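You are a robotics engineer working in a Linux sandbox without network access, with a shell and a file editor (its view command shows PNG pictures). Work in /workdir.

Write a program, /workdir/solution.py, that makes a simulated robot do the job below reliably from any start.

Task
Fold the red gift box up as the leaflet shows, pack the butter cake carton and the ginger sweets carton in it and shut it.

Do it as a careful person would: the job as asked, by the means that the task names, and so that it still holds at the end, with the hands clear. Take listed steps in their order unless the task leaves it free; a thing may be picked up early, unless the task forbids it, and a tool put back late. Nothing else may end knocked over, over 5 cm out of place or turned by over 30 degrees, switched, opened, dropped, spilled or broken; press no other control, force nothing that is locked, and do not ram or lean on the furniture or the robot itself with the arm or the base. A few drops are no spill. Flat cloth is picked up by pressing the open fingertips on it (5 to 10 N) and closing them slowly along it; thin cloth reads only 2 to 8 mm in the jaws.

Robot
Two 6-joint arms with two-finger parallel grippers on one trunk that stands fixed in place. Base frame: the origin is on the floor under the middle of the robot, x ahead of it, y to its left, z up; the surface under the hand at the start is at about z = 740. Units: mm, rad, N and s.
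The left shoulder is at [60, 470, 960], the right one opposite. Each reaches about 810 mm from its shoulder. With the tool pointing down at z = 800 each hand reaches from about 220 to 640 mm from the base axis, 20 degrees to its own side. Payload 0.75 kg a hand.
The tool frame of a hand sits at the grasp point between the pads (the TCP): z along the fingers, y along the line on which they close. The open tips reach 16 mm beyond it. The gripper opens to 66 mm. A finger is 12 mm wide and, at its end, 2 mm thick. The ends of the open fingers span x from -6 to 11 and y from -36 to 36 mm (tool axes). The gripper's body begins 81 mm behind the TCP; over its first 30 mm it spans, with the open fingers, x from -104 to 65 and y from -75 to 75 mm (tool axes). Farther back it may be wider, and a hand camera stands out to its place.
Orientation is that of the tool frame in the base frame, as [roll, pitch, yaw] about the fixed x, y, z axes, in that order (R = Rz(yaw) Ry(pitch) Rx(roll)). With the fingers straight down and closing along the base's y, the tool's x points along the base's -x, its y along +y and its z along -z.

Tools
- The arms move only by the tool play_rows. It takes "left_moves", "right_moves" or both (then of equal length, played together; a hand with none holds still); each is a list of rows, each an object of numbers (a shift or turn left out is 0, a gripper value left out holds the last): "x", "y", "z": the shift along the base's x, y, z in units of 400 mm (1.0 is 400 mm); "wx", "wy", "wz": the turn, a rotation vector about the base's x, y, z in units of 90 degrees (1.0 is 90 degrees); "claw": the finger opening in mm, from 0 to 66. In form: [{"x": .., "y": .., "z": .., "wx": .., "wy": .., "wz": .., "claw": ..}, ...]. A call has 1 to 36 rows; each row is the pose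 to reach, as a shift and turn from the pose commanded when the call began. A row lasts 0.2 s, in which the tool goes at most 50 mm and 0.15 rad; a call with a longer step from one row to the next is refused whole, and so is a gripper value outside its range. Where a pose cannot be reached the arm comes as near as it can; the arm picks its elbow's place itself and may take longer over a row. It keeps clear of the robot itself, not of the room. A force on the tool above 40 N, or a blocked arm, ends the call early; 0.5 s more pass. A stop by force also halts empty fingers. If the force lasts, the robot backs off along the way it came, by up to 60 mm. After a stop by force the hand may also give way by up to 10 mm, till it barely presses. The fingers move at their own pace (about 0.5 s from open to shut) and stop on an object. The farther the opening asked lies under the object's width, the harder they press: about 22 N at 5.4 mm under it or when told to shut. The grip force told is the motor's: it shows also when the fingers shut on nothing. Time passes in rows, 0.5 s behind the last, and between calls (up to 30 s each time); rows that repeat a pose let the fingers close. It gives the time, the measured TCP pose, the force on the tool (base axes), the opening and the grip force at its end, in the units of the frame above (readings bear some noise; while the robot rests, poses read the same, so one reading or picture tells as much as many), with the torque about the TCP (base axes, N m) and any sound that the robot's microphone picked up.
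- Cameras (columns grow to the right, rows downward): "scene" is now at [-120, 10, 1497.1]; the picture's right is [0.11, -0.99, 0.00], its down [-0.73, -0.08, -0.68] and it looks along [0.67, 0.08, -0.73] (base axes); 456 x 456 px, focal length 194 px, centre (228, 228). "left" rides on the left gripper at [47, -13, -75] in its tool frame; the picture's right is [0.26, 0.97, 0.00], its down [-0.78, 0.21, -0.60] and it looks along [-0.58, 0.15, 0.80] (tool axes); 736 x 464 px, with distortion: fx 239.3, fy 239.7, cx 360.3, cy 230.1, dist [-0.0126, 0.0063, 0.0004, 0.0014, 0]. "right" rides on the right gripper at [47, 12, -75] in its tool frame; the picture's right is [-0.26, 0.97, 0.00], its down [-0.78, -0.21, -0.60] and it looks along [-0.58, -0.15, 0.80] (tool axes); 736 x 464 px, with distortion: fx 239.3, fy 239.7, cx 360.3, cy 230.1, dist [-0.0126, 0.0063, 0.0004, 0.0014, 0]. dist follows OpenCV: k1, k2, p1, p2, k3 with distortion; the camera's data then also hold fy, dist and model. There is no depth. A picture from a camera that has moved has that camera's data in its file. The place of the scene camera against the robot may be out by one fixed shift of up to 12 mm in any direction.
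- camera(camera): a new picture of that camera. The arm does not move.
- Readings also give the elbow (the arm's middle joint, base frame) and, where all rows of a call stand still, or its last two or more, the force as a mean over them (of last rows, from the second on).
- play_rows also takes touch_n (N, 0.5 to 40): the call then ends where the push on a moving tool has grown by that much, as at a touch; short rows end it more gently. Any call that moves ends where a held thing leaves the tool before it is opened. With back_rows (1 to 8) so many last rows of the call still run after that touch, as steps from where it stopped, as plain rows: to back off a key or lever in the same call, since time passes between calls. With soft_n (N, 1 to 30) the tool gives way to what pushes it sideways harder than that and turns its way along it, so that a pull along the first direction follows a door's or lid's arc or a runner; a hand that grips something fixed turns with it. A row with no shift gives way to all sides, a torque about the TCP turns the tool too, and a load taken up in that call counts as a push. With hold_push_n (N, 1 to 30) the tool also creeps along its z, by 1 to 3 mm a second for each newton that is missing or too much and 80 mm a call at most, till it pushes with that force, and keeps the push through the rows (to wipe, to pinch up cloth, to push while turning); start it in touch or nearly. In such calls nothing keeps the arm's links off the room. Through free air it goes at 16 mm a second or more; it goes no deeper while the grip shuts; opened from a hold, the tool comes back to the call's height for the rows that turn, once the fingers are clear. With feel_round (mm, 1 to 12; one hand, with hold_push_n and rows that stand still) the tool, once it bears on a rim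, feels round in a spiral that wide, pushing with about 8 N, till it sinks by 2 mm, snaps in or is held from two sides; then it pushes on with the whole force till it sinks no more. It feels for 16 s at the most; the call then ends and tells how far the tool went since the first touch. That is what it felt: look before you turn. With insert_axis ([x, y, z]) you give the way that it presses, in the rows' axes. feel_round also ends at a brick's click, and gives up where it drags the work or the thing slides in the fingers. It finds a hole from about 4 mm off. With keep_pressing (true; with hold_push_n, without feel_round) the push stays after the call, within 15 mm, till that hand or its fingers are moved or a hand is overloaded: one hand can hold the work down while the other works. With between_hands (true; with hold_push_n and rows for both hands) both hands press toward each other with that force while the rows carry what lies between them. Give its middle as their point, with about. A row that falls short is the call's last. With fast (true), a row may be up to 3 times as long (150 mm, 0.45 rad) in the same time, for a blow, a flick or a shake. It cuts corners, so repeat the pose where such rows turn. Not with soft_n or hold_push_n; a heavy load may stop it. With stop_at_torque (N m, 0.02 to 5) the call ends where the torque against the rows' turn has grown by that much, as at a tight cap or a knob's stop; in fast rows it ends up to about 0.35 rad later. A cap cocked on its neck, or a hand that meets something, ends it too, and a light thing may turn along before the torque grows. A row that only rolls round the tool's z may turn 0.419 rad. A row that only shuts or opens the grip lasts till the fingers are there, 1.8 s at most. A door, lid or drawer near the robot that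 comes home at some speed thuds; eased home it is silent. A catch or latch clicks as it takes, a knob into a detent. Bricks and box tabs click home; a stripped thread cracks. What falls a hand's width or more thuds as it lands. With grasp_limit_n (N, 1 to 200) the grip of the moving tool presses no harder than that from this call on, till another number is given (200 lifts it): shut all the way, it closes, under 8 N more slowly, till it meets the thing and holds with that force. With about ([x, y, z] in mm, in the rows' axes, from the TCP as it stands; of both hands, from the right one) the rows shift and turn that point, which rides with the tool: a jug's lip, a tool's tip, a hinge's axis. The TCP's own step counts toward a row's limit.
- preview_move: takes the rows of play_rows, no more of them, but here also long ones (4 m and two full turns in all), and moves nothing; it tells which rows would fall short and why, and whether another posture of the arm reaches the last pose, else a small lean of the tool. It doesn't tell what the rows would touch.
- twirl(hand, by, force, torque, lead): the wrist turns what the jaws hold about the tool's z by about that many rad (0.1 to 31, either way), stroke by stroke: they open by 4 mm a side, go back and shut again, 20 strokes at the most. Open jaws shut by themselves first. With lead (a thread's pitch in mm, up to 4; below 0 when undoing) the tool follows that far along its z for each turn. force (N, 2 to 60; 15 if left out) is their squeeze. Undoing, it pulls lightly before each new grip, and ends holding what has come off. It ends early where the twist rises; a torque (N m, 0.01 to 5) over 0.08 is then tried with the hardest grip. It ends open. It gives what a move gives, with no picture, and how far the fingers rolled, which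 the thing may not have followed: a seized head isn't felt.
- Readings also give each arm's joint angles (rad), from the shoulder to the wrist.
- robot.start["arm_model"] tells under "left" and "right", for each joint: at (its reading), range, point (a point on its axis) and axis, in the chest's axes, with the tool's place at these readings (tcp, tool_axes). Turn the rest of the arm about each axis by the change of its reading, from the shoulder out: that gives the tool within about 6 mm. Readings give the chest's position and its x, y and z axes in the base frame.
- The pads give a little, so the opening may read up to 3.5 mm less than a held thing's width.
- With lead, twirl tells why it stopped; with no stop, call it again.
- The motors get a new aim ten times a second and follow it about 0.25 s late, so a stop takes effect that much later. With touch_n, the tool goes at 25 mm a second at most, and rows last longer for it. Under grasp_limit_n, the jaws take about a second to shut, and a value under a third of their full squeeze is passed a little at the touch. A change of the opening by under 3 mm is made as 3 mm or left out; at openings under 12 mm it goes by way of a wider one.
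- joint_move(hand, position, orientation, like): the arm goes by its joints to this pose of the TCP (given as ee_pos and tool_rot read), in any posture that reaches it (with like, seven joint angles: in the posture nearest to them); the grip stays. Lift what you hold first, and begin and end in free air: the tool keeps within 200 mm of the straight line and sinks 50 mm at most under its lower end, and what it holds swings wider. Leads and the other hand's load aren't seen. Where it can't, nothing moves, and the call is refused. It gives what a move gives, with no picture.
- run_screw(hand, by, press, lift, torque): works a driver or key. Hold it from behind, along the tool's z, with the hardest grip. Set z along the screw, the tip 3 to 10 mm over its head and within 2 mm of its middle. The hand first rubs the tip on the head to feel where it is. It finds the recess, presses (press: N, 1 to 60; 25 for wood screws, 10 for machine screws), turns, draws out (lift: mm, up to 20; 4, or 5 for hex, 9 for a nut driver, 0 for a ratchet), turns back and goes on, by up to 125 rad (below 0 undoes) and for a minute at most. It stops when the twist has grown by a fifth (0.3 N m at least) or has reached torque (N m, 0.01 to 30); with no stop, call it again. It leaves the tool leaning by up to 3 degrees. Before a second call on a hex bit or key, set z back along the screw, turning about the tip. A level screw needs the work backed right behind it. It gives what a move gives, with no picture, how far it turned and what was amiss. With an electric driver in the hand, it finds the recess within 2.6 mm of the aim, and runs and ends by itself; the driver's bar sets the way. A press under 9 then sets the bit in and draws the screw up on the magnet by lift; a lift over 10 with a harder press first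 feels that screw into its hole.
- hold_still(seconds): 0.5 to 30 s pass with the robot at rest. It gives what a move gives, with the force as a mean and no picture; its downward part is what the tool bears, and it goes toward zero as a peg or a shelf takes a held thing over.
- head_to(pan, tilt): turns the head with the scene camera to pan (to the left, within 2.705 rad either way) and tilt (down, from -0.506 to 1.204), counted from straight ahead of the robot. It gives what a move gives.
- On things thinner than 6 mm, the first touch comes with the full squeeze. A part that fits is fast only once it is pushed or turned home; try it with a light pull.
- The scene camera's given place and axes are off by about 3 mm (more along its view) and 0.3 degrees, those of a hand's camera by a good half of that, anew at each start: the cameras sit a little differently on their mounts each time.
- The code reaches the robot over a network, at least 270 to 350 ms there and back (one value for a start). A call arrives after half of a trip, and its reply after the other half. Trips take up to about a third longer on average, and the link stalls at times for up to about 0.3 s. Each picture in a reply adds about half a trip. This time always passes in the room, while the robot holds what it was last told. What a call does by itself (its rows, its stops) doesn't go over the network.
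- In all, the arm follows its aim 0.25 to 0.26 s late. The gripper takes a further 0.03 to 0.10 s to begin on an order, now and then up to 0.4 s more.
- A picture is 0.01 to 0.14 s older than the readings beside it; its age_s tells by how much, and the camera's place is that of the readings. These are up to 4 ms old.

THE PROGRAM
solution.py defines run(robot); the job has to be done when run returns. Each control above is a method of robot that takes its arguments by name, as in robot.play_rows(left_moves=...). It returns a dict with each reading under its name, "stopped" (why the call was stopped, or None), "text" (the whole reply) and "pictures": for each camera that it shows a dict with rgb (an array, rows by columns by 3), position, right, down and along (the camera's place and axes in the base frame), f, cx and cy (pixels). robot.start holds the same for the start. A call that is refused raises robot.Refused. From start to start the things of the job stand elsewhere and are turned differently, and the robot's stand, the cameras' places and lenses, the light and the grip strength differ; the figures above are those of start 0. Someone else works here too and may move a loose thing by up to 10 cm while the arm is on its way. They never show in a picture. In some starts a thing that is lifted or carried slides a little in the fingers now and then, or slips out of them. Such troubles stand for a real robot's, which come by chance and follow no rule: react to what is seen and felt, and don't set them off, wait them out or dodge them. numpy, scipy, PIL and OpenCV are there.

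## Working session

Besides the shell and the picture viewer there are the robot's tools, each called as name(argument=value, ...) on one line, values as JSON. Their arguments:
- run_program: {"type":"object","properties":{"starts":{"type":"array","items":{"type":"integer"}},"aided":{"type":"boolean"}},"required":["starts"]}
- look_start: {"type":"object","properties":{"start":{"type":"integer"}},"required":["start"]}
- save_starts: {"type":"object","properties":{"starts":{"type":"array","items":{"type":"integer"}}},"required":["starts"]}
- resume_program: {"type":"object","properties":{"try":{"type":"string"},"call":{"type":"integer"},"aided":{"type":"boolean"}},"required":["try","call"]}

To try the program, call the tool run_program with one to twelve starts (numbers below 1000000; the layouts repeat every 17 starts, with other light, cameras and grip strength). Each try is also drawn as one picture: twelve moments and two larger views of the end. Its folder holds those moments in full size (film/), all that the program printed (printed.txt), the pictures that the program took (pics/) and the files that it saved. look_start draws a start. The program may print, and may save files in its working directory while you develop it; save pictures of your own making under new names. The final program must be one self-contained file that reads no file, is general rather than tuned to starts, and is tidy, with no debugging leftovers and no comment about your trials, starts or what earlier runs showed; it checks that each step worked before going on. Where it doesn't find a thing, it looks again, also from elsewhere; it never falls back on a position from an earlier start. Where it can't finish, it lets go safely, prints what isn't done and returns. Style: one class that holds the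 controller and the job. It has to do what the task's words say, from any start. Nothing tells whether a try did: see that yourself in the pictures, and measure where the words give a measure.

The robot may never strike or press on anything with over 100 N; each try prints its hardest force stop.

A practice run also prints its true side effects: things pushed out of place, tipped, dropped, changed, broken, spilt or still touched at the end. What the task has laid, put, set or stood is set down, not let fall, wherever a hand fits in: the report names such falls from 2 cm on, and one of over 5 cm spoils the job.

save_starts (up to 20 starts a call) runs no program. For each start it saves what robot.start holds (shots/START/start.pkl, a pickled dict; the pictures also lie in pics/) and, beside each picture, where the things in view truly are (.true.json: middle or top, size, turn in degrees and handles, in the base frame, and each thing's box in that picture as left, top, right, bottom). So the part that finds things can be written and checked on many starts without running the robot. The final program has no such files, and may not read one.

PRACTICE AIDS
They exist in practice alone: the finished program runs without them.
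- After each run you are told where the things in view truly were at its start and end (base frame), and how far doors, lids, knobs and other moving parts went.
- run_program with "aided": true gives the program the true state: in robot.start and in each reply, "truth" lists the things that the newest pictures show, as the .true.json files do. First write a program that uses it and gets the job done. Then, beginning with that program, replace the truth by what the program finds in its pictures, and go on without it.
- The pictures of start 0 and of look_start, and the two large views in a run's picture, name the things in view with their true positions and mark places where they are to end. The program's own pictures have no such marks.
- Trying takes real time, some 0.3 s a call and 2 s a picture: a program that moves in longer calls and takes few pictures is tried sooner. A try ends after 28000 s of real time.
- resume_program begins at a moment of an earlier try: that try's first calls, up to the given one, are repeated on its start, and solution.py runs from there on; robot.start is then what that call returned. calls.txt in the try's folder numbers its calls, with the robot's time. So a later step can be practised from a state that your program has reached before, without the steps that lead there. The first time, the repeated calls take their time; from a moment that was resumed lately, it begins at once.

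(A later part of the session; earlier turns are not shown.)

View /tmp/a.png

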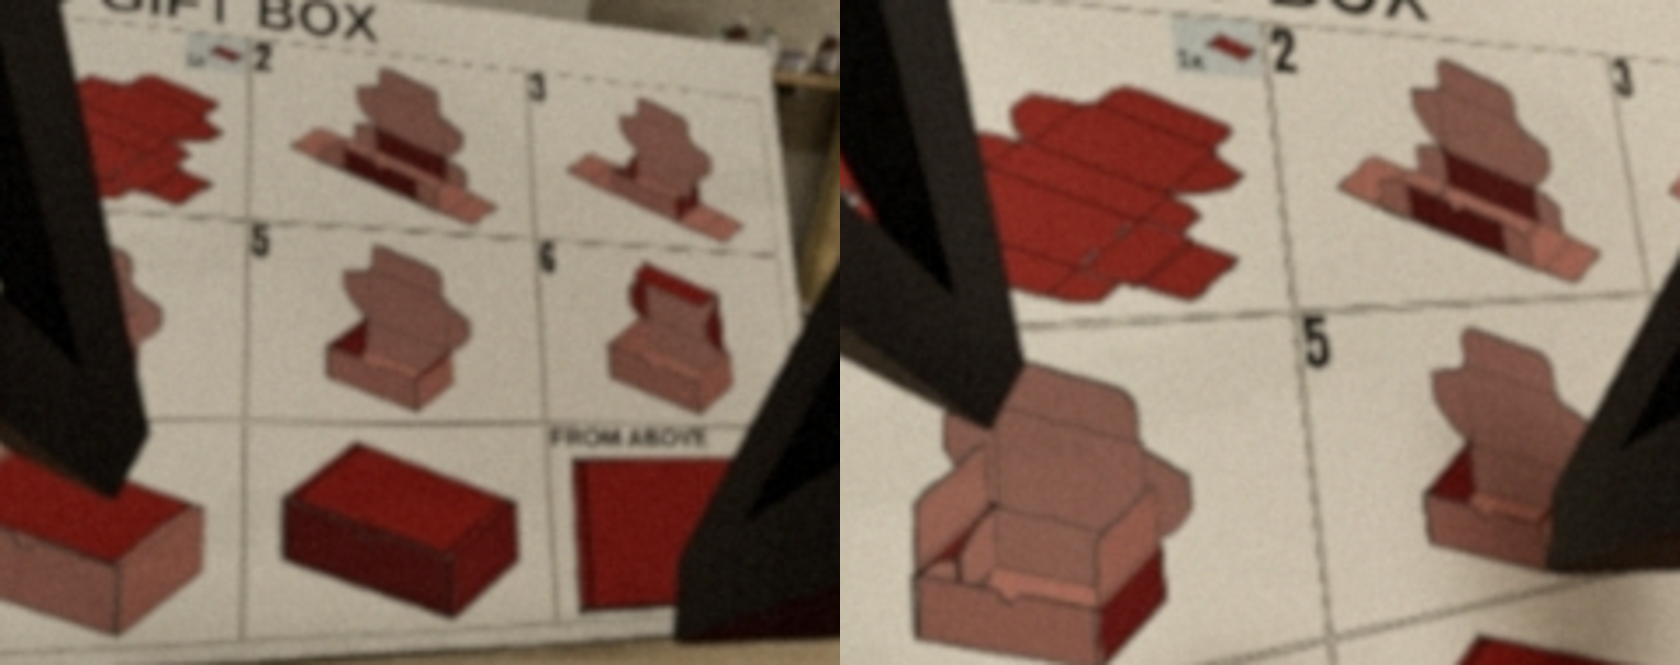

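View /tmp/b.png

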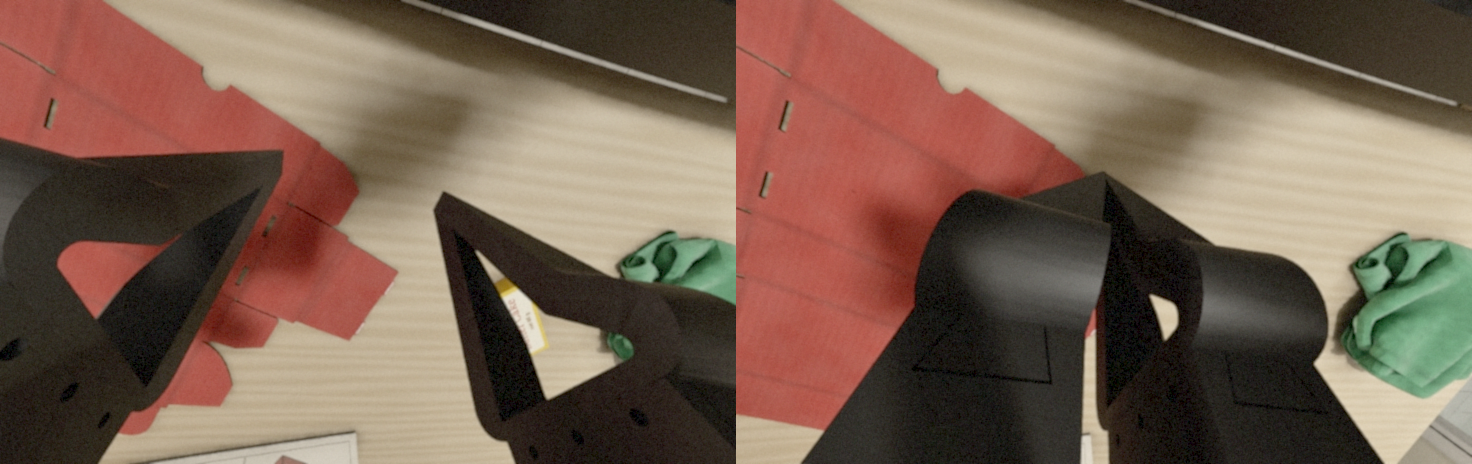

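```bash
cd /workdir; cat > /tmp/k.py <<'E'
import pickle,numpy as np
from scipy.spatial.transform import Rotation as Rot
for s in (0,3):
  d=pickle.load(open(f'shots/{s}/start.pkl','rb'))
  for h in('left','right'):
    m=d['arm_model'][h]
    pts=np.array(m['point']);ax=np.array(m['axis']);at=np.array(m['at'])
    R=np.eye(3);t=np.zeros(3)
    for i in (0,1,3,4,5,6):
        print(i,(R@pts[i]+t).round(2),(R@ax[i]).round(3))
        r=Rot.from_rotvec(ax[i]/np.linalg.norm(ax[i])*(-at[i])).as_matrix()
        t=t+R@(pts[i]-r@pts[i]);R=R@r
    print((R@m['tcp']+t).round(2),(R@np.array(m['tool_axes']).T).round(3).tolist())
E
python3 /tmp/k.py
```

```text
0 [ 60. 470. -48.] [ 0.  0. -1.]
1 [ 60. 470.  -0.] [0. 1. 0.]
3 [119.55 470.06 300.04] [ 0.  1. -0.]
4 [119.63 469.99 500.09] [-0. -0. -1.]
5 [119.62 470.01 600.04] [ 0.  1. -0.]
6 [119.63 469.97 704.84] [-0. -0. -1.]
[119.55 470.04 799.75] [[1.0, 0.001, -0.001], [-0.001, 1.0, 0.0], [0.001, -0.0, 1.0]]
0 [  60.  -470.   -48.1] [0. 0. 1.]
1 [  60. -470.    0.] [0. 1. 0.]
3 [ 119.56 -469.94  299.98] [0. 1. 0.]
4 [ 119.53 -470.04  499.97] [-0.  0.  1.]
5 [ 119.47 -470.    600.01] [ 0.  1. -0.]
6 [ 119.48 -469.95  704.82] [-0. -0.  1.]
[ 119.39 -469.95  799.83] [[1.0, -0.001, -0.001], [0.001, 1.0, -0.0], [0.001, 0.0, 1.0]]
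0 [ 60. 470. -48.] [ 0.  0. -1.]
1 [ 60. 470.   0.] [0. 1. 0.]
3 [119.56 469.97 299.98] [ 0.  1. -0.]
4 [119.59 470.01 499.95] [-0.  0. -1.]
5 [119.55 469.99 599.95] [ 0.  1. -0.]
6 [119.56 469.99 704.66] [ 0. -0. -1.]
[119.47 470.03 799.66] [[1.0, 0.001, -0.001], [-0.001, 1.0, 0.0], [0.001, -0.0, 1.0]]
0 [  60.  -470.   -48.1] [0. 0. 1.]
1 [  60. -470.    0.] [0. 1. 0.]
3 [ 119.56 -469.96  300.  ] [0. 1. 0.]
4 [ 119.59 -469.94  499.99] [0. 0. 1.]
5 [ 119.65 -470.    599.97] [-0.  1. -0.]
6 [ 119.61 -469.95  704.68] [0. 0. 1.]
[ 119.54 -469.93  799.7 ] [[1.0, -0.001, -0.001], [0.001, 1.0, 0.0], [0.001, 0.0, 1.0]]
```

```bash
cd /workdir; cat > dev/kin.py <<'E'
import numpy as np
from scipy.spatial.transform import Rotation as Rot
def Rz(a):
    c,s=np.cos(a),np.sin(a); return np.array([[c,-s,0],[s,c,0],[0,0,1.]])
def Ry(a):
    c,s=np.cos(a),np.sin(a); return np.array([[c,0,s],[0,1.,0],[-s,0,c]])
def Rx(a):
    c,s=np.cos(a),np.sin(a); return np.array([[1.,0,0],[0,c,-s],[0,s,c]])
rad=np.radians
SIGN={'left':-1,'right':1}
SH={'left':np.array([60,470,960.]),'right':np.array([60,-470,960.])}
LO=np.array([-3.054,-1.815,0.035,-3.054,-1.8326,-3.054]); HI=np.array([3.054,1.2217,3.1067,3.054,2.199,3.054])
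DOWN=np.diag([-1.,1,-1])
def signed(h,q):
    s=SIGN[h]; return np.array([s*q[0],q[1],q[3],s*q[4],q[5],s*q[6]])
def chain(h,a):
    """points, axes of six joints, tcp, R"""
    P=[];A=[];p=SH[h].copy();R=np.eye(3)
    P.append(p);A.append(R[:,2]);R=R@Rz(a[0])
    P.append(p);A.append(R[:,1]);R=R@Ry(a[1]);p=p+R@[59.55,0,300]
    P.append(p);A.append(R[:,1]);R=R@Ry(a[2]);p=p+R@[0,0,300]
    P.append(p);A.append(R[:,2]);R=R@Rz(a[3])
    P.append(p);A.append(R[:,1]);R=R@Ry(a[4])
    P.append(p);A.append(R[:,2]);R=R@Rz(a[5]);p=p+R@[0,0,199.74]
    return np.array(P),np.array(A),p,R
def fk(h,a): return chain(h,a)[2:]
def ik(h,p,R,flip=False):
    w=np.asarray(p,float)-R[:,2]*199.74-SH[h]
    a0=np.arctan2(w[1],w[0]); r=np.hypot(w[0],w[1]); d=np.hypot(r,w[2])
    L1=np.hypot(59.55,300); off=np.arctan2(59.55,300)
    c=(d*d-L1*L1-9e4)/(2*L1*300)
    if abs(c)>1: return None
    e=np.arccos(c)
    a1=np.arctan2(r,w[2])-np.arctan2(300*np.sin(e),L1+300*c)-off; a2=e+off
    M=(Rz(a0)@Ry(a1+a2)).T@R
    a4=np.arccos(np.clip(M[2,2],-1,1)); a3=np.arctan2(M[1,2],M[0,2]); a5=np.arctan2(M[2,1],-M[2,0])
    a=np.array([a0,a1,a2,a3,a4,a5])
    if flip: a[3:]=[a3-np.sign(a3)*np.pi,-a4,a5-np.sign(a5)*np.pi]
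    return a
def wdist(h,p,R): return np.linalg.norm(np.asarray(p,float)-R[:,2]*199.74-SH[h])
def aim(az,tilt,roll=0):
    """fingers point down, leaned by tilt toward azimuth az; camera underneath at roll 0"""
    return Rz(rad(az))@Ry(-rad(tilt))@DOWN@Rz(rad(roll))
def rotvec(R): return Rot.from_matrix(R).as_rotvec()
def rotmat(v): return Rot.from_rotvec(v).as_matrix()
E
cat > dev/lib0.py <<'E'
import pickle, json, time
np.set_printoptions(suppress=True,linewidth=200)
class Dev:
    def __init__(s, robot):
        s.robot=robot; s.last=robot.start
        if 'left_ee_pos' not in s.last: s.last=robot.hold_still(seconds=0.5)
        s.cmd={h:list(s.read(h)) for h in('left','right')}
        s.n=0; s.log=[]
    def read(s,h): return np.array(s.last[h+'_ee_pos'],float),Rot.from_euler('xyz',s.last[h+'_tool_rot']).as_matrix()
    def move(s, left=None, right=None, step=40, quiet=False, **kw):
        goals={h:g for h,g in(('left',left),('right',right)) if g is not None}
        n=1
        for h,g in goals.items():
            p,R=s.cmd[h]
            assert wdist(h,g[0],g[1])<603,(h,g,wdist(h,g[0],g[1]))
            n=max(n,int(np.ceil(np.linalg.norm(np.array(g[0])-p)/step)),int(np.ceil(np.linalg.norm(rotvec(g[1]@R.T))/0.14)))
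        n=min(n,36)
        args={}
        for h,g in goals.items():
            p,R=s.cmd[h]; d=np.array(g[0])-p; w=rotvec(g[1]@R.T)
            rows=[]
            for i in range(1,n+1):
                f=i/n
                r=dict(zip(('x','y','z','wx','wy','wz'),map(float,np.r_[d*f/400,w*f/(np.pi/2)])))
                if len(g)>2: r['claw']=g[2]
                rows.append(r)
            args[h+'_moves']=rows
            s.cmd[h]=[np.array(g[0],float),g[1]]
        s.last=s.robot.play_rows(**args,**kw)
        for h in goals:
            p,R=s.read(h)
            if not quiet or s.last['stopped']: print(h[0],'cmd',s.cmd[h][0].round(1),'err',(p-s.cmd[h][0]).round(1),np.degrees(rotvec(R@s.cmd[h][1].T)).round(1),'F',s.last[h+'_contact_force'],'w',s.last[h+'_gripper_width'],s.last['stopped'] or '',s.last.get('sound',''))
        return s.last
    def pic(s,cam,tag=''):
        r=s.robot.camera(camera=cam); s.n+=1
        r['last']={k:v for k,v in s.last.items() if k!='pictures'}; r['cmd']=s.cmd
        pickle.dump(r,open(f'p{s.n:02d}_{cam}{tag}.pkl','wb'))
        return r
E
cat > dev/e2.py <<'E'
def run(robot):
    d=Dev(robot)
    rng=np.random.default_rng(1)
    T={t['name']:t for t in robot.start['truth']}
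    c=np.array(T['red gift box']['centre']); yaw=rad(T['red gift box']['yaw'])
    park={'left':([300,400,1050],aim(-20,0),66),'right':([300,-400,1050],aim(20,0),66)}
    d.move(**park)
    r=robot.head_to(pan=0,tilt=1.0); print(r['text'][-300:], list(r['pictures']))
    d.pic('scene')
    for h in ('left','right'):
        s=SIGN[h]
        k=0
        while k<14:
            tgt=c+Rz(yaw)@[rng.uniform(-120,120),rng.uniform(-60,200),0]
            base=np.degrees(np.arctan2(*(tgt-SH[h])[1::-1]))
            R=aim(base+rng.uniform(-30,30),rng.uniform(-15,50),rng.uniform(-140,140))
            look=R@[-0.15,0,1]; look/=np.linalg.norm(look)
            if look[2]>-0.75: continue
            p=tgt-look*rng.uniform(170,300)-R@[47,0,-75]
            a=ik(h,p,R)
            if a is None or wdist(h,p,R)>585 or (a<LO+0.1).any() or (a>HI-0.1).any() or a[4]<0.3 or p[2]<810 or p[0]<230 or p[0]>560: continue
            if abs(a[5]-ik(h,*d.cmd[h])[5])>2.0: continue
            k+=1
            r=d.move(**{h:(p,R)}); d.last=robot.hold_still(seconds=0.5); d.pic(h)
        print([t['name'] for t in r.get('truth',[])][:3])
        p,R=d.cmd[h]
        d.move(**{h:([330,-s*100,950],aim(s*50,10))})
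        d.move(**{h:park[h]})
    d.pic('scene')
E
cat dev/kin.py dev/lib0.py dev/e2.py > solution.py
```

```text
(no output)
```

run_program(starts=[7], aided=true)

```text
start 7: the program ran to its end; ended at 123 s after 92 calls; force stops 0; side effects: none; picture: runs/004_start7/film.png
truly, at the start (base frame, mm): red gift box middle [339.0, 1.0, 741.0], turned -92.0 degrees; butter cake carton middle [371.0, 411.0, 750.0], turned -48.0 degrees; red gift box inside top [343.0, 1.0, 743.0], turned -92.0 degrees; ginger sweets carton middle [403.0, -257.0, 749.0], turned -180.0 degrees; red gift box right outer wall middle [334.0, -124.0, 741.0], turned to -0.0 degrees (shut 90.0, open 0.0); red gift box right wall top middle [333.0, -158.0, 741.0], turned to 0.0 degrees (shut 90.0, open 0.0); red gift box right back ear middle [421.0, -117.0, 741.0], turned to 0.0 degrees (shut 90.0, open 0.0); red gift box right front ear middle [248.0, -110.0, 741.0], turned to -0.0 degrees (shut 90.0, open 0.0); red gift box right inner wall middle [331.0, -193.0, 741.0], turned to 0.0 degrees (shut 90.0, open 0.0); red gift box back wall middle [427.0, -2.0, 741.0], turned to -0.0 degrees (shut 90.0, open 0.0); red gift box front wall middle [251.0, 5.0, 741.0], turned to 0.0 degrees (shut 90.0, open 0.0); red gift box left outer wall middle [344.0, 126.0, 741.0], turned to -0.0 degrees (shut 90.0, open 0.0); red gift box left wall top middle [345.0, 161.0, 741.0], turned to 0.0 degrees (shut 90.0, open 0.0); red gift box left inner wall middle [346.0, 195.0, 741.0], turned to 0.0 degrees (shut 90.0, open 0.0); red gift box left front ear middle [257.0, 120.0, 741.0], turned to -0.0 degrees (shut 90.0, open 0.0); red gift box right lid wing middle [510.0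, -111.0, 741.0], turned to 0.0 degrees (shut 90.0, open 0.0)
truly, at the end (base frame, mm): red gift box middle [339.0, 1.0, 741.0], turned -92.0 degrees; butter cake carton middle [371.0, 411.0, 750.0], turned -48.0 degrees; red gift box inside top [343.0, 1.0, 743.0], turned -92.0 degrees; ginger sweets carton middle [403.0, -257.0, 749.0], turned -180.0 degrees; red gift box left inner wall middle [346.0, 195.0, 741.0], turned to 0.0 degrees (shut 90.0, open 0.0); red gift box right inner wall middle [331.0, -193.0, 741.0], turned to 0.0 degrees (shut 90.0, open 0.0); green toddler t-shirt middle [400.0, 619.0, 762.0], its own corners (two of the hem, then the upper outer ends) [[445.0, 564.0, 756.0], [414.0, 566.0, 741.0], [429.0, 623.0, 741.0], [296.0, 566.0, 741.0]], the middle of its top edge [384.0, 654.0, 744.0], 23% lying open; red gift box left wall top middle [345.0, 161.0, 741.0], turned to 0.0 degrees (shut 90.0, open 0.0); red gift box right wall top middle [333.0, -158.0, 741.0], turned to 0.0 degrees (shut 90.0, open 0.0); red gift box left outer wall middle [344.0, 126.0, 741.0], turned to -0.0 degrees (shut 90.0, open 0.0); red gift box right outer wall middle [334.0, -124.0, 741.0], turned to -0.0 degrees (shut 90.0, open 0.0); red gift box left front ear middle [257.0, 120.0, 741.0], turned to -0.0 degrees (shut 90.0, open 0.0); red gift box right front ear middle [248.0, -110.0, 741.0], turned to -0.0 degrees (shut 90.0, open 0.0); red gift box right back ear middle [421.0, -117.0, 741.0], turned to 0.0 degrees (shut 90.0, open 0.0); red gift box left back ear middle [430.0, 113.0, 741.0], turned to 0.0 degrees (shut 90.0, open 0.0)
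truly, parts that move: red gift box right outer wall turns from 90 (shut) to 0 (open) degrees: -0 at the start, -0 to -0 on the way, -0 at the end; red gift box right wall top turns from 90 (shut) to 0 (open) degrees: 0 at the start, 0 to 0 on the way, 0 at the end; red gift box right back ear turns from 90 (shut) to 0 (open) degrees: 0 at the start, 0 to 0 on the way, 0 at the end; red gift box right front ear turns from 90 (shut) to 0 (open) degrees: -0 at the start, -0 to -0 on the way, -0 at the end; red gift box right inner wall turns from 90 (shut) to 0 (open) degrees: 0 at the start, 0 to 0 on the way, 0 at the end; red gift box back wall turns from 90 (shut) to 0 (open) degrees: -0 at the start, -0 to -0 on the way, -0 at the end; red gift box front wall turns from 90 (shut) to 0 (open) degrees: 0 at the start, 0 to 0 on the way, 0 at the end; red gift box left outer wall turns from 90 (shut) to 0 (open) degrees: -0 at the start, -0 to -0 on the way, -0 at the end
0.1] F [-11.2, 12.2, -2.1] w 66.0  
l cmd [340.9 147.8 894.3] err [-2.3  0.6 -6.8] [ 0.6  1.6 -0.4] F [7.3, -8.8, -2.2] w 66.0  
l cmd [346.8  87.  958.4] err [-1.6  3.3  1.7] [-0.5  1.3  0.4] F [-7.6, 10.7, -2.7] w 66.0  
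l cmd [415.9 -30.4 905.8] err [-1.7  5.2 -1.3] [1.7 2.  0.7] F [-9.5, 15.2, 0.5] w 66.0  
l cmd [305.9  43.9 910.5] err [  1.    1.1 -14.2] [2.9 2.1 0.5] F [7.0, -13.3, -2.9] w 66.0  
l cmd [386.8 -24.5 856.1] err [-3.4  3.8 -0.5] [2.  1.1 0.4] F [-11.8, 15.8, -1.8] w 66.0  
l cmd [284.6 -77.  899.9] err [ -0.4   4.4 -21.8] [ 2.9  2.4 -0.7] F [4.5, -13.2, -3.6] w 66.0  
l cmd [477.8  57.7 893.3] err [-2.9  2.2 -0.6] [-0.1  0.5 -0.3] F [-14.3, 12.8, -1.8] w 66.0  
['red gift box', 'butter cake carton', 'red gift box inside']
l cmd [330. 100. 950.] err [  1.3   0.3 -10. ] [0.4 1.7 0.1] F [8.2, -11.6, -0.9] w 66.0  
l cmd [ 300.  400. 1050.] err [ 2.6 -3.2  1.1] [-0.8  0.7 -0.3] F [6.8, -3.2, 2.6] w 66.0  
r cmd [338.   59.9 909.5] err [-0.5 -4.2  0.7] [-0.2 -0.5  0.1] F [-9.5, -20.6, -2.7] w 66.0  
r cmd [ 475.7 -104.8  866.4] err [ -3.5  -1.1 -11.6] [-0.9  0.5  0. ] F [1.7, 2.2, -2.4] w 66.0  
r cmd [263.1 -56.  848.9] err [ 0.4 -2.7 -8.1] [-0.9  0.6 -0.1] F [4.3, 11.5, -4.1] w 66.0  
r cmd [338.9 -97.9 868.2] err [-3.1 -1.3  3.7] [ 0.4 -0.6  0.5] F [-9.2, -12.0, -0.3] w 66.0  
r cmd [ 467.5 -201.9  928.4] err [-2.   1.8 -9.3] [-1.2  0.8  0. ] F [12.0, 7.5, 0.4] w 66.0  
r cmd [289.8  -0.4 888.3] err [-0.4 -5.4  2.5] [ 0.3 -0.2 -0. ] F [-3.1, -12.3, 0.1] w 66.0  
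r cmd [331.2  59.9 869. ] err [-3.1 -3.   0.7] [-1.2 -1.   0.5] F [-8.9, -18.0, -2.1] w 66.0  
r cmd [314.   15.5 886.4] err [ -1.5  -0.3 -15.9] [-2.  -0.4  0.1] F [8.1, 17.4, -2.9] w 66.0  
r cmd [ 458.7 -127.6  842.5] err [-2.8 -0.4 -0.9] [-0.1  0.2 -0.2] F [-0.6, 0.0, 0.3] w 66.0  
r cmd [336.5  43.7 883.6] err [-0.4 -5.1  0.3] [-0.2  1.3 -0.1] F [-6.0, -10.8, 0.3] w 66.0  
r cmd [297.2 -13.2 960.6] err [ 1.  -1.1  0. ] [-1.3  1.9 -0.5] F [-7.4, -17.2, -5.3] w 66.0  
r cmd [322.5  99.8 826.6] err [-0.6 -6.5 -0.4] [-2.5  2.3 -0.7] F [-6.4, -18.2, 1.3] w 66.0  
r cmd [319.3 -64.1 913.2] err [-0.8  1.  -8.5] [-1.8  2.2  1.1] F [5.2, 11.2, -1.8] w 66.0  
r cmd [321.6 -24.5 909.3] err [-2.3 -2.9  2.7] [0.1 0.8 1.1] F [-7.3, -12.5, -2.4] w 66.0  
['red gift box', 'butter cake carton', 'red gift box inside']
r cmd [ 330. -100.  950.] err [ 0.6  2.5 -7.7] [-0.6  1.1  0.8] F [7.3, 12.1, -1.1] w 66.0  
r cmd [ 300. -400. 1050.] err [3.8 4.5 3.5] [1.  0.7 0.6] F [7.0, 2.9, 0.9] w 66.0
```

```bash
cd /workdir; cat > dev/sheet.py <<'E'
import sys,glob,pickle,numpy as np,cv2
def sheet(ims,cols,out='/tmp/a.png',w=None):
    if w: ims=[cv2.resize(i,(w,int(i.shape[0]*w/i.shape[1])),interpolation=cv2.INTER_AREA if w<i.shape[1] else cv2.INTER_CUBIC) for i in ims]
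    H=max(i.shape[0] for i in ims);W=max(i.shape[1] for i in ims)
    S=np.zeros((H*((len(ims)+cols-1)//cols),W*cols,3),np.uint8)
    for k,i in enumerate(ims): S[k//cols*H:k//cols*H+i.shape[0],k%cols*W:k%cols*W+i.shape[1]]=i
    cv2.imwrite(out,S[...,::-1])
def gam(i,g=0.65): return (255*(i/255.)**g).astype(np.uint8)
def load(run,pat='p*'):
    out=[]
    for f in sorted(glob.glob(glob.glob(f'/workdir/runs/{run}*')[0]+f'/{pat}.pkl')):
        r=pickle.load(open(f,'rb')); r['file']=f.split('/')[-1][:-4]; r['cam']=list(r['pictures'])[0]; r['pic']=r['pictures'][r['cam']]; out.append(r)
    return out
if __name__=='__main__':
    ims=[]
    for r in load(sys.argv[1],sys.argv[2]):
        i=gam(r['pic']['rgb'])
        if r['cam']=='scene':
            p=r['pic']; v=np.array([370,0,780])-p['position']; z=v@p['along']; u=int(p['cx']+p['f']*(v@p['right'])/z); w=int(p['cy']+p['f']*(v@p['down'])/z); a=int(p['f']*300/z); b=int(a*464/736)
            i=cv2.resize(i[max(0,w-b):w+b,max(0,u-a):u+a],(736,464),interpolation=cv2.INTER_CUBIC)
        i=i.copy(); cv2.putText(i,r['file'],(5,28),0,1,(255,255,0),2); ims.append(i)
    sheet(ims,int(sys.argv[3]),w=int(sys.argv[4]))
E
python3 dev/sheet.py 004 'p*' 5 380
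```

```text
(no output)
```

View /tmp/a.png

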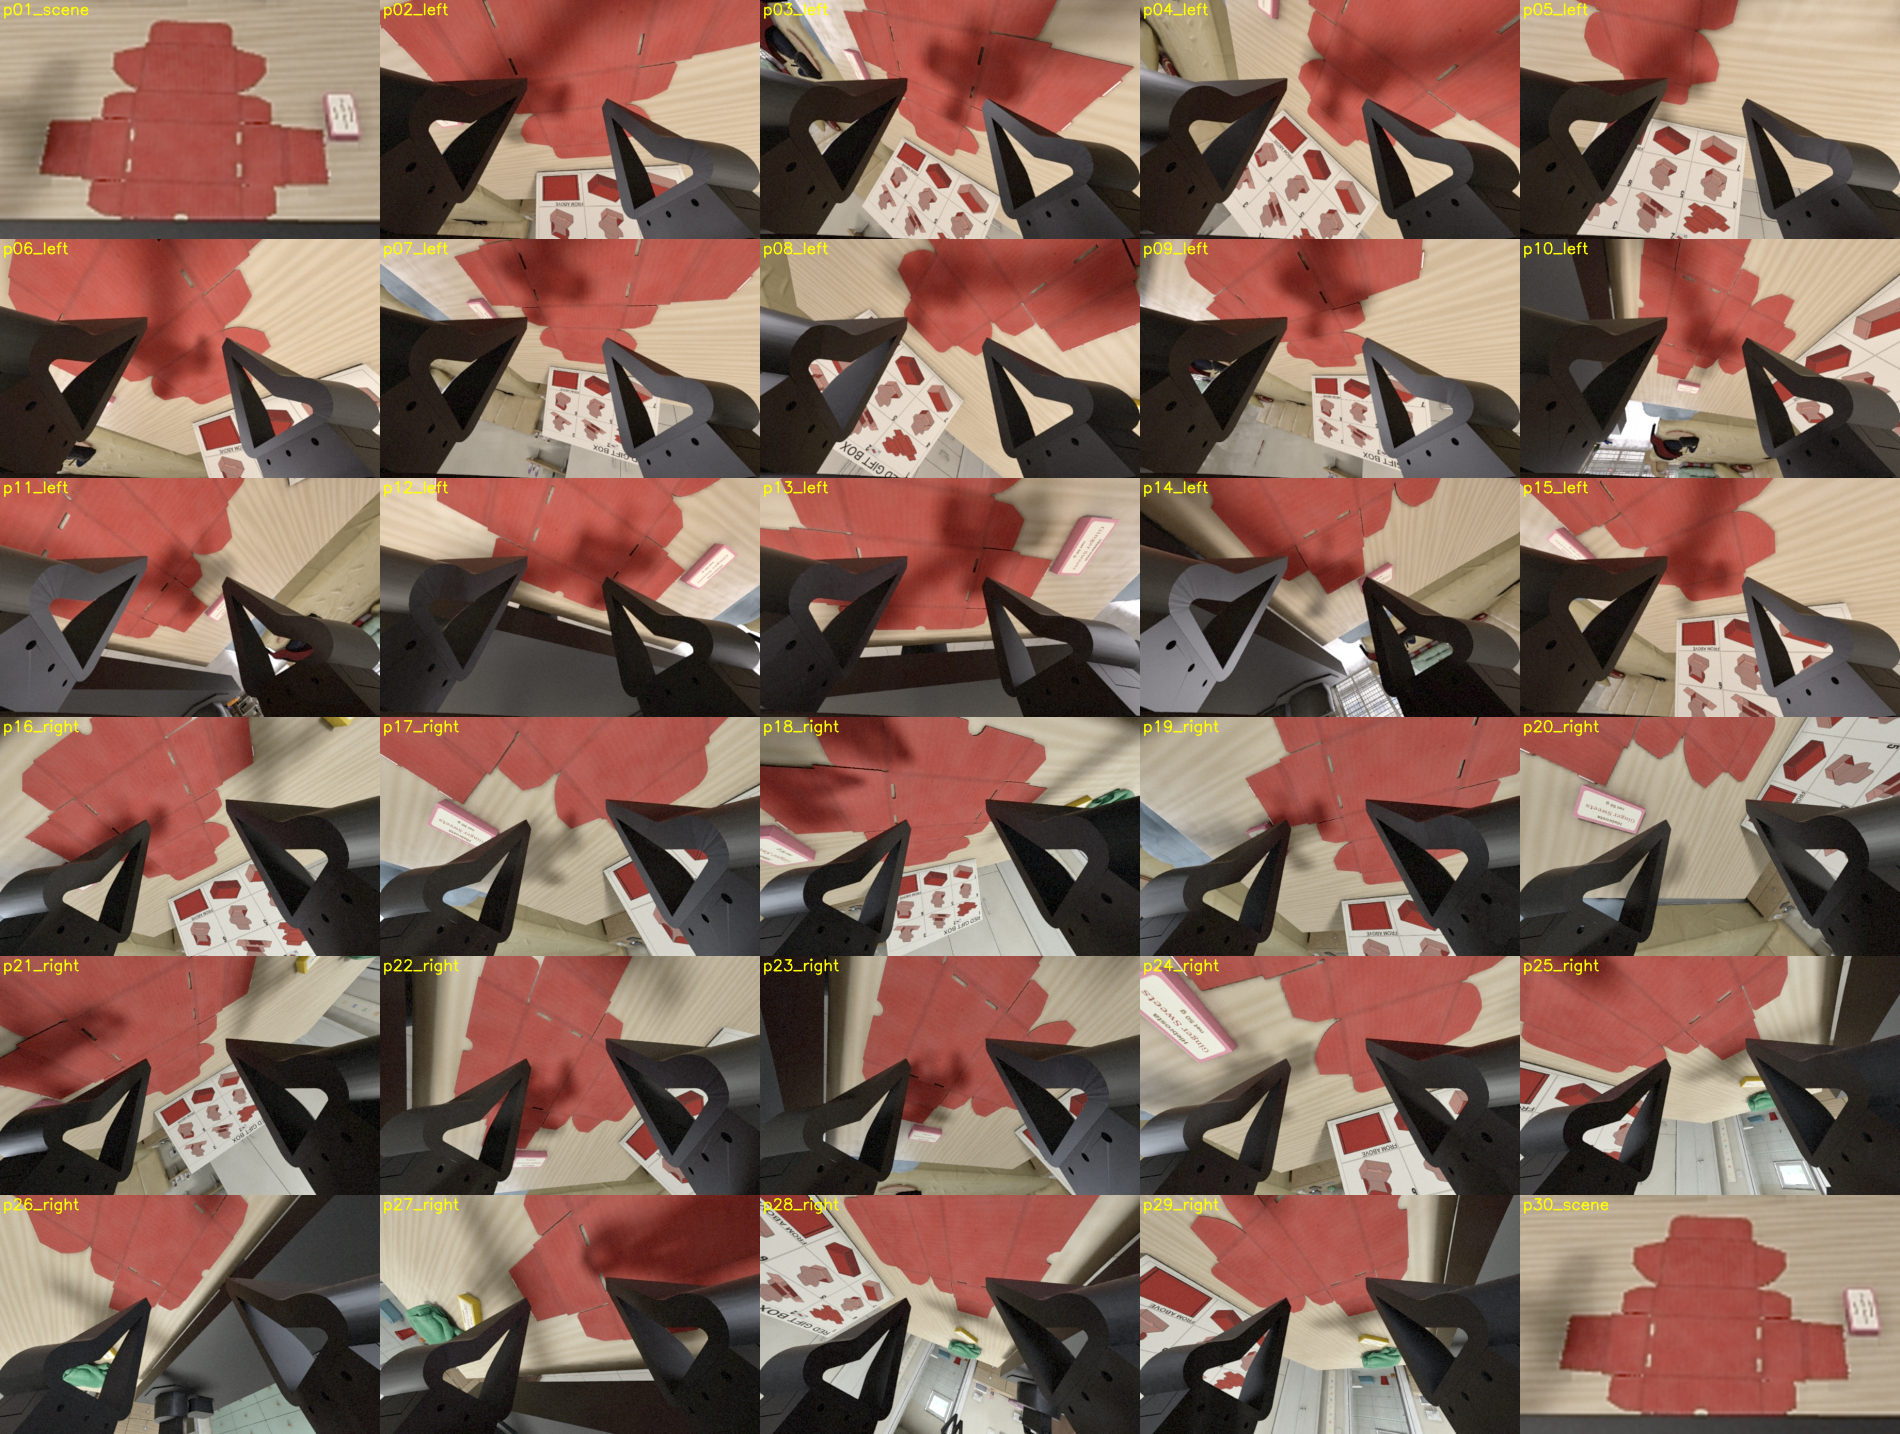

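```bash
cd /workdir; cat > dev/cam.py <<'E'
import numpy as np, cv2
from kin import *
def cam_pose(p):
    R=np.array([p['right'],p['down'],p['along']]).T; u,_,v=np.linalg.svd(R); return np.array(p['position'],float),u@v
def proj_cam(p,v):
    z=np.maximum(v[...,2],1e-3); x=v[...,0]/z; y=v[...,1]/z
    if 'dist' in p:
        k1,k2,p1,p2,k3=p['dist']; r=np.minimum(x*x+y*y,9); g=1+r*(k1+r*(k2+r*k3))
        x,y=x*g+2*p1*x*y+p2*(r+2*x*x),y*g+p1*(r+2*y*y)+2*p2*x*y
    return np.stack([p['cx']+p['f']*x,p['cy']+p.get('fy',p['f'])*y],-1)
def proj(p,X,pose=None):
    c,R=pose or cam_pose(p); return proj_cam(p,(X-c)@R)
def rectify(p,c,yaw,pose=None,s=2,x=(-240,240),y=(-135,300),z=742.5,off=0):
    gx,gy=np.meshgrid(np.arange(x[0],x[1],1/s),np.arange(y[1],y[0],-1/s))
    X=np.stack([gx,gy,0*gx],-1)@Rz(yaw).T+[c[0],c[1],z]
    uv=(proj(p,X,pose)+off).astype(np.float32)
    return cv2.remap(p['rgb'],uv[...,0],uv[...,1],cv2.INTER_CUBIC)
E
cd dev; python3 -c "
from cam import *; from sheet import *
L=load('004')
ims=[]
for k in (0,2,7,15,22,27):
    i=gam(rectify(L[k]['pic'],[339,1.3],rad(-92.1),s=1.3))
    for g in range(-200,300,50):
        cv2.line(i,(int((g+240)*1.3),0),(int((g+240)*1.3),999),(0,255,255),1);cv2.line(i,(0,int((300-g)*1.3)),(999,int((300-g)*1.3)),(0,255,255),1)
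    ims.append(i)
sheet(ims,3)
for k in (2,15):
    r=L[k];h=r['cam'];c,R=cam_pose(r['pic']);T=Rot.from_euler('xyz',r['last'][h+'_tool_rot']).as_matrix()
    print(T.T@(c-r['last'][h+'_ee_pos']),(T.T@R).round(4), fk(h,signed(h,r['last'][h+'_joint angles']))[0],r['last'][h+'_ee_pos'])
"
```

```text
[ 46.94615891 -11.86783329 -75.09608976] [[ 0.2564 -0.7757 -0.5766]
 [ 0.9666  0.2071  0.1512]
 [ 0.0021 -0.5961  0.8029]] [315.57210606 107.20231081 865.95567756] [315.1, 107.3, 865.2]
[ 47.92905095  11.10788574 -76.20781423] [[-2.560e-01 -7.758e-01 -5.766e-01]
 [ 9.667e-01 -2.054e-01 -1.529e-01]
 [ 2.000e-04 -5.966e-01  8.026e-01]] [337.76387161  56.87493932 909.3261589 ] [338.3, 56.9, 909.9]
```

View /tmp/a.png

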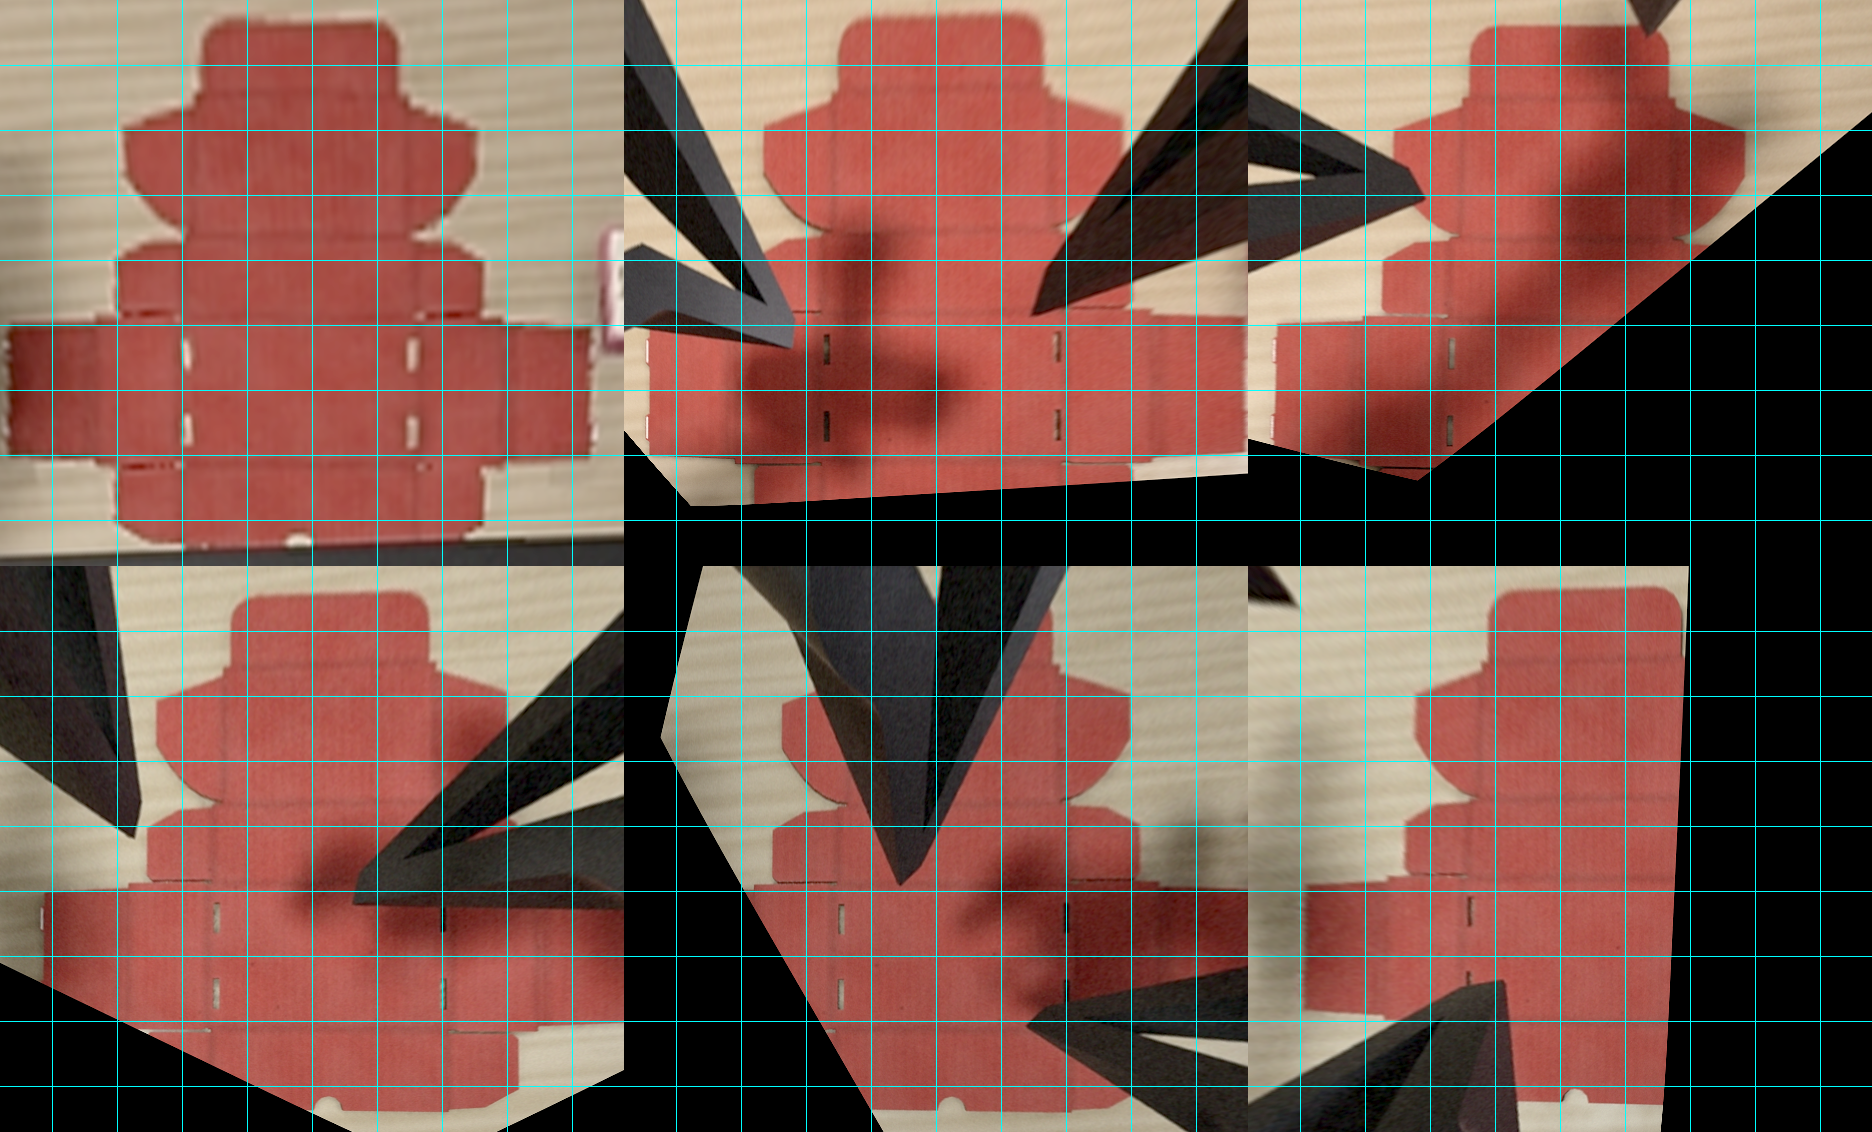

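```bash
cd /workdir/dev; cat > flat.py <<'E'
from cam import *; from sheet import *
from scipy.ndimage import map_coordinates
HALF=[(11,-119.5),(90,-119.5),(90,-117),(118,-115),(141,-103),(141,-63),(137,-58),(137,-56.5),(156.3,-56.5),(156.3,-53),(163,-53),(223,-51),(223,51),(163,53),(156.3,53),(156.3,56.5),(137,56.5),(137,58),(141,63),(141,103),(118,115),(90,117),(90,122),(100,126),(115,137),(127,151),(135,166),(135,202),(82,220),(82,229),(77,229),(77,265),(72,278),(59,283)]
def samples(half,step=4):
    P=np.array(half+[(-x,y) for x,y in half[::-1]],float)
    pts=[];nr=[];seg=[]
    for k,(a,b) in enumerate(zip(P[:-1],P[1:])):
        L=np.linalg.norm(b-a)
        if L<8: continue
        n=max(1,int((L-4)/step)); d=(b-a)/L
        for t in (np.arange(n)+.5)/n: pts.append(a+d*(2+t*(L-4))); nr.append([d[1],-d[0]]); seg.append(k)
    return np.array(pts),np.array(nr),np.array(seg)
def edge_search(p,uv,n,rng):
    im=p['rgb'].astype(np.float32)
    t=np.arange(-rng-3,rng+3.01,0.5)
    S=(uv[:,None]+n[:,None]*t[None,:,None]).astype(np.float32)
    C=cv2.remap(im,S[...,0],S[...,1],cv2.INTER_LINEAR,borderValue=0)
    red=(C[...,0]-C[...,1])/(C[...,0]+C[...,1]+20)
    isred=red>0.3; wood=(red<0.2)&(C[...,1]>45)
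    ok=isred[:,:-12]&isred[:,2:-10]&wood[:,12:]&wood[:,10:-2]
    g=(C[:,7:-5,1]-C[:,5:-7,1])
    sc=np.where(ok,g,-1); k=sc.argmax(1); i=np.arange(len(k)); good=sc[i,k]>0
    idx=k[:,None]+np.arange(1,12); G=C[i[:,None],idx,1]; 
    fr=((G-G[:,:1])/(G[:,-1:]-G[:,:1]+1e-6)).clip(-.2,1.2)
    off=t[k+6]+(5.5-fr.sum(1))*0.5
    return off,good
def fit(p,c,yaw,half,pose=None,zt=742.6,zb=740.2,rngs=(16,10,6,4,3,3)):
    pts,nr,seg=samples(half); B=Rz(yaw)
    X0=np.c_[pts,0*pts[:,0]]@B.T+[c[0],c[1],zt]; N=np.c_[nr,0*nr[:,0]]@B.T; T=np.cross([0,0,1],N)
    c0,R0=cam_pose(p); cc,R=pose or (c0,R0)
    for rng in rngs:
        X=X0.copy(); X[((cc-X)*N).sum(1)>0,2]=zb
        uv=proj(p,X,(cc,R)); tt=proj(p,X+T,(cc,R))-uv; n=np.c_[tt[:,1],-tt[:,0]]; n/=np.linalg.norm(n,axis=1)[:,None]+1e-9
        sc=((proj(p,X+N,(cc,R))-uv)*n).sum(1); n*=np.sign(sc)[:,None]; sc=abs(sc)
        vis=((X-cc)@R[:,2]>20)&(uv[:,0]>3)&(uv[:,0]<p['rgb'].shape[1]-3)&(uv[:,1]>3)&(uv[:,1]<p['rgb'].shape[0]-3)
        off,good=edge_search(p,np.where(vis[:,None],uv,0),n,rng); good&=vis
        tgt=uv+n*off[:,None]
        for it in range(4):
            f=lambda d:((proj(p,X[good],(cc+d[:3],rotmat(d[3:])@R))-tgt[good])*n[good]).sum(1)
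            r=f(np.zeros(6)); e=np.array([.1]*3+[1e-3]*3); J=np.array([(f(np.eye(6)[k]*e)-r)/e[k] for k in range(6)]).T
            w=1/(1+(r/max(0.7,rng/4))**2)
            W=np.diag([1/400]*3+[1/0.01]*3); d0=np.r_[cc-c0,rotvec(R@R0.T)]
            H=J.T@(J*w[:,None])+W
            d=-np.linalg.solve(H,J.T@(w*r)+W@d0); cc=cc+d[:3]; R=rotmat(d[3:])@R
    return (cc,R),dict(good=good,res=-f(np.zeros(6))/sc[good],px=f(np.zeros(6)),sc=sc[good],cov=np.linalg.inv(H))
if __name__=='__main__':
    L=load('004'); acc=[]
    for r in L[1:-1]:
        pose,i=fit(r['pic'],[339,1.3],rad(-92.1),HALF)
        p=dict(r['pic']); im=rectify(p,[339,1.3],rad(-92.1),pose,s=4).astype(np.float32)
        gx,gy=np.meshgrid(np.arange(-240,240,1/4),np.arange(300,-135,-1/4)); cb=Rz(rad(-92.1)).T@(pose[0]-[339,1.3,742])
        dist=np.sqrt((gx-cb[0])**2+(gy-cb[1])**2+cb[2]**2); w=(cb[2]/dist**2*200)**6
        w*=cv2.erode((im[...,0]>70).astype(np.uint8),np.ones((41,41)))+1e-6*(im[...,0]>0)
        acc=[im*w[...,None],w] if not acc else [acc[0]+im*w[...,None],acc[1]+w]
        print(r['file'],i['good'].sum(),i['px'].std().round(2),end=' | ')
    A=acc[0]+acc[0][:,::-1];w=acc[1]+acc[1][:,::-1]
    i=gam((A/(w[...,None]+1e-30)).clip(0,255))[:,960:].copy()
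    cv2.polylines(i,[np.array([(x*4,(300-y)*4) for x,y in HALF]).astype(np.int32)],False,(0,0,255),1)
    sheet([i[:870],i[870:]],2)
E
python3 flat.py
```

```text
p02_left 155 0.69 | p03_left 219 0.64 | p04_left 140 0.57 | p05_left 112 0.68 | p06_left 168 0.71 | p07_left 207 0.5 | p08_left 170 0.58 | p09_left 202 0.6 | p10_left 223 0.47 | p11_left 151 0.51 | p12_left 142 0.62 | p13_left 139 0.8 | p14_left 126 0.61 | p15_left 156 0.64 | p16_right 235 0.6 | p17_right 122 0.79 | p18_right 204 0.67 | p19_right 158 0.55 | p20_right 131 0.83 | p21_right 182 0.35 | p22_right 193 0.54 | p23_right 177 0.52 | p24_right 133 1.02 | p25_right 151 0.53 | p26_right 149 0.51 | p27_right 84 0.61 | p28_right 175 0.34 | p29_right 190 0.49 | 
```

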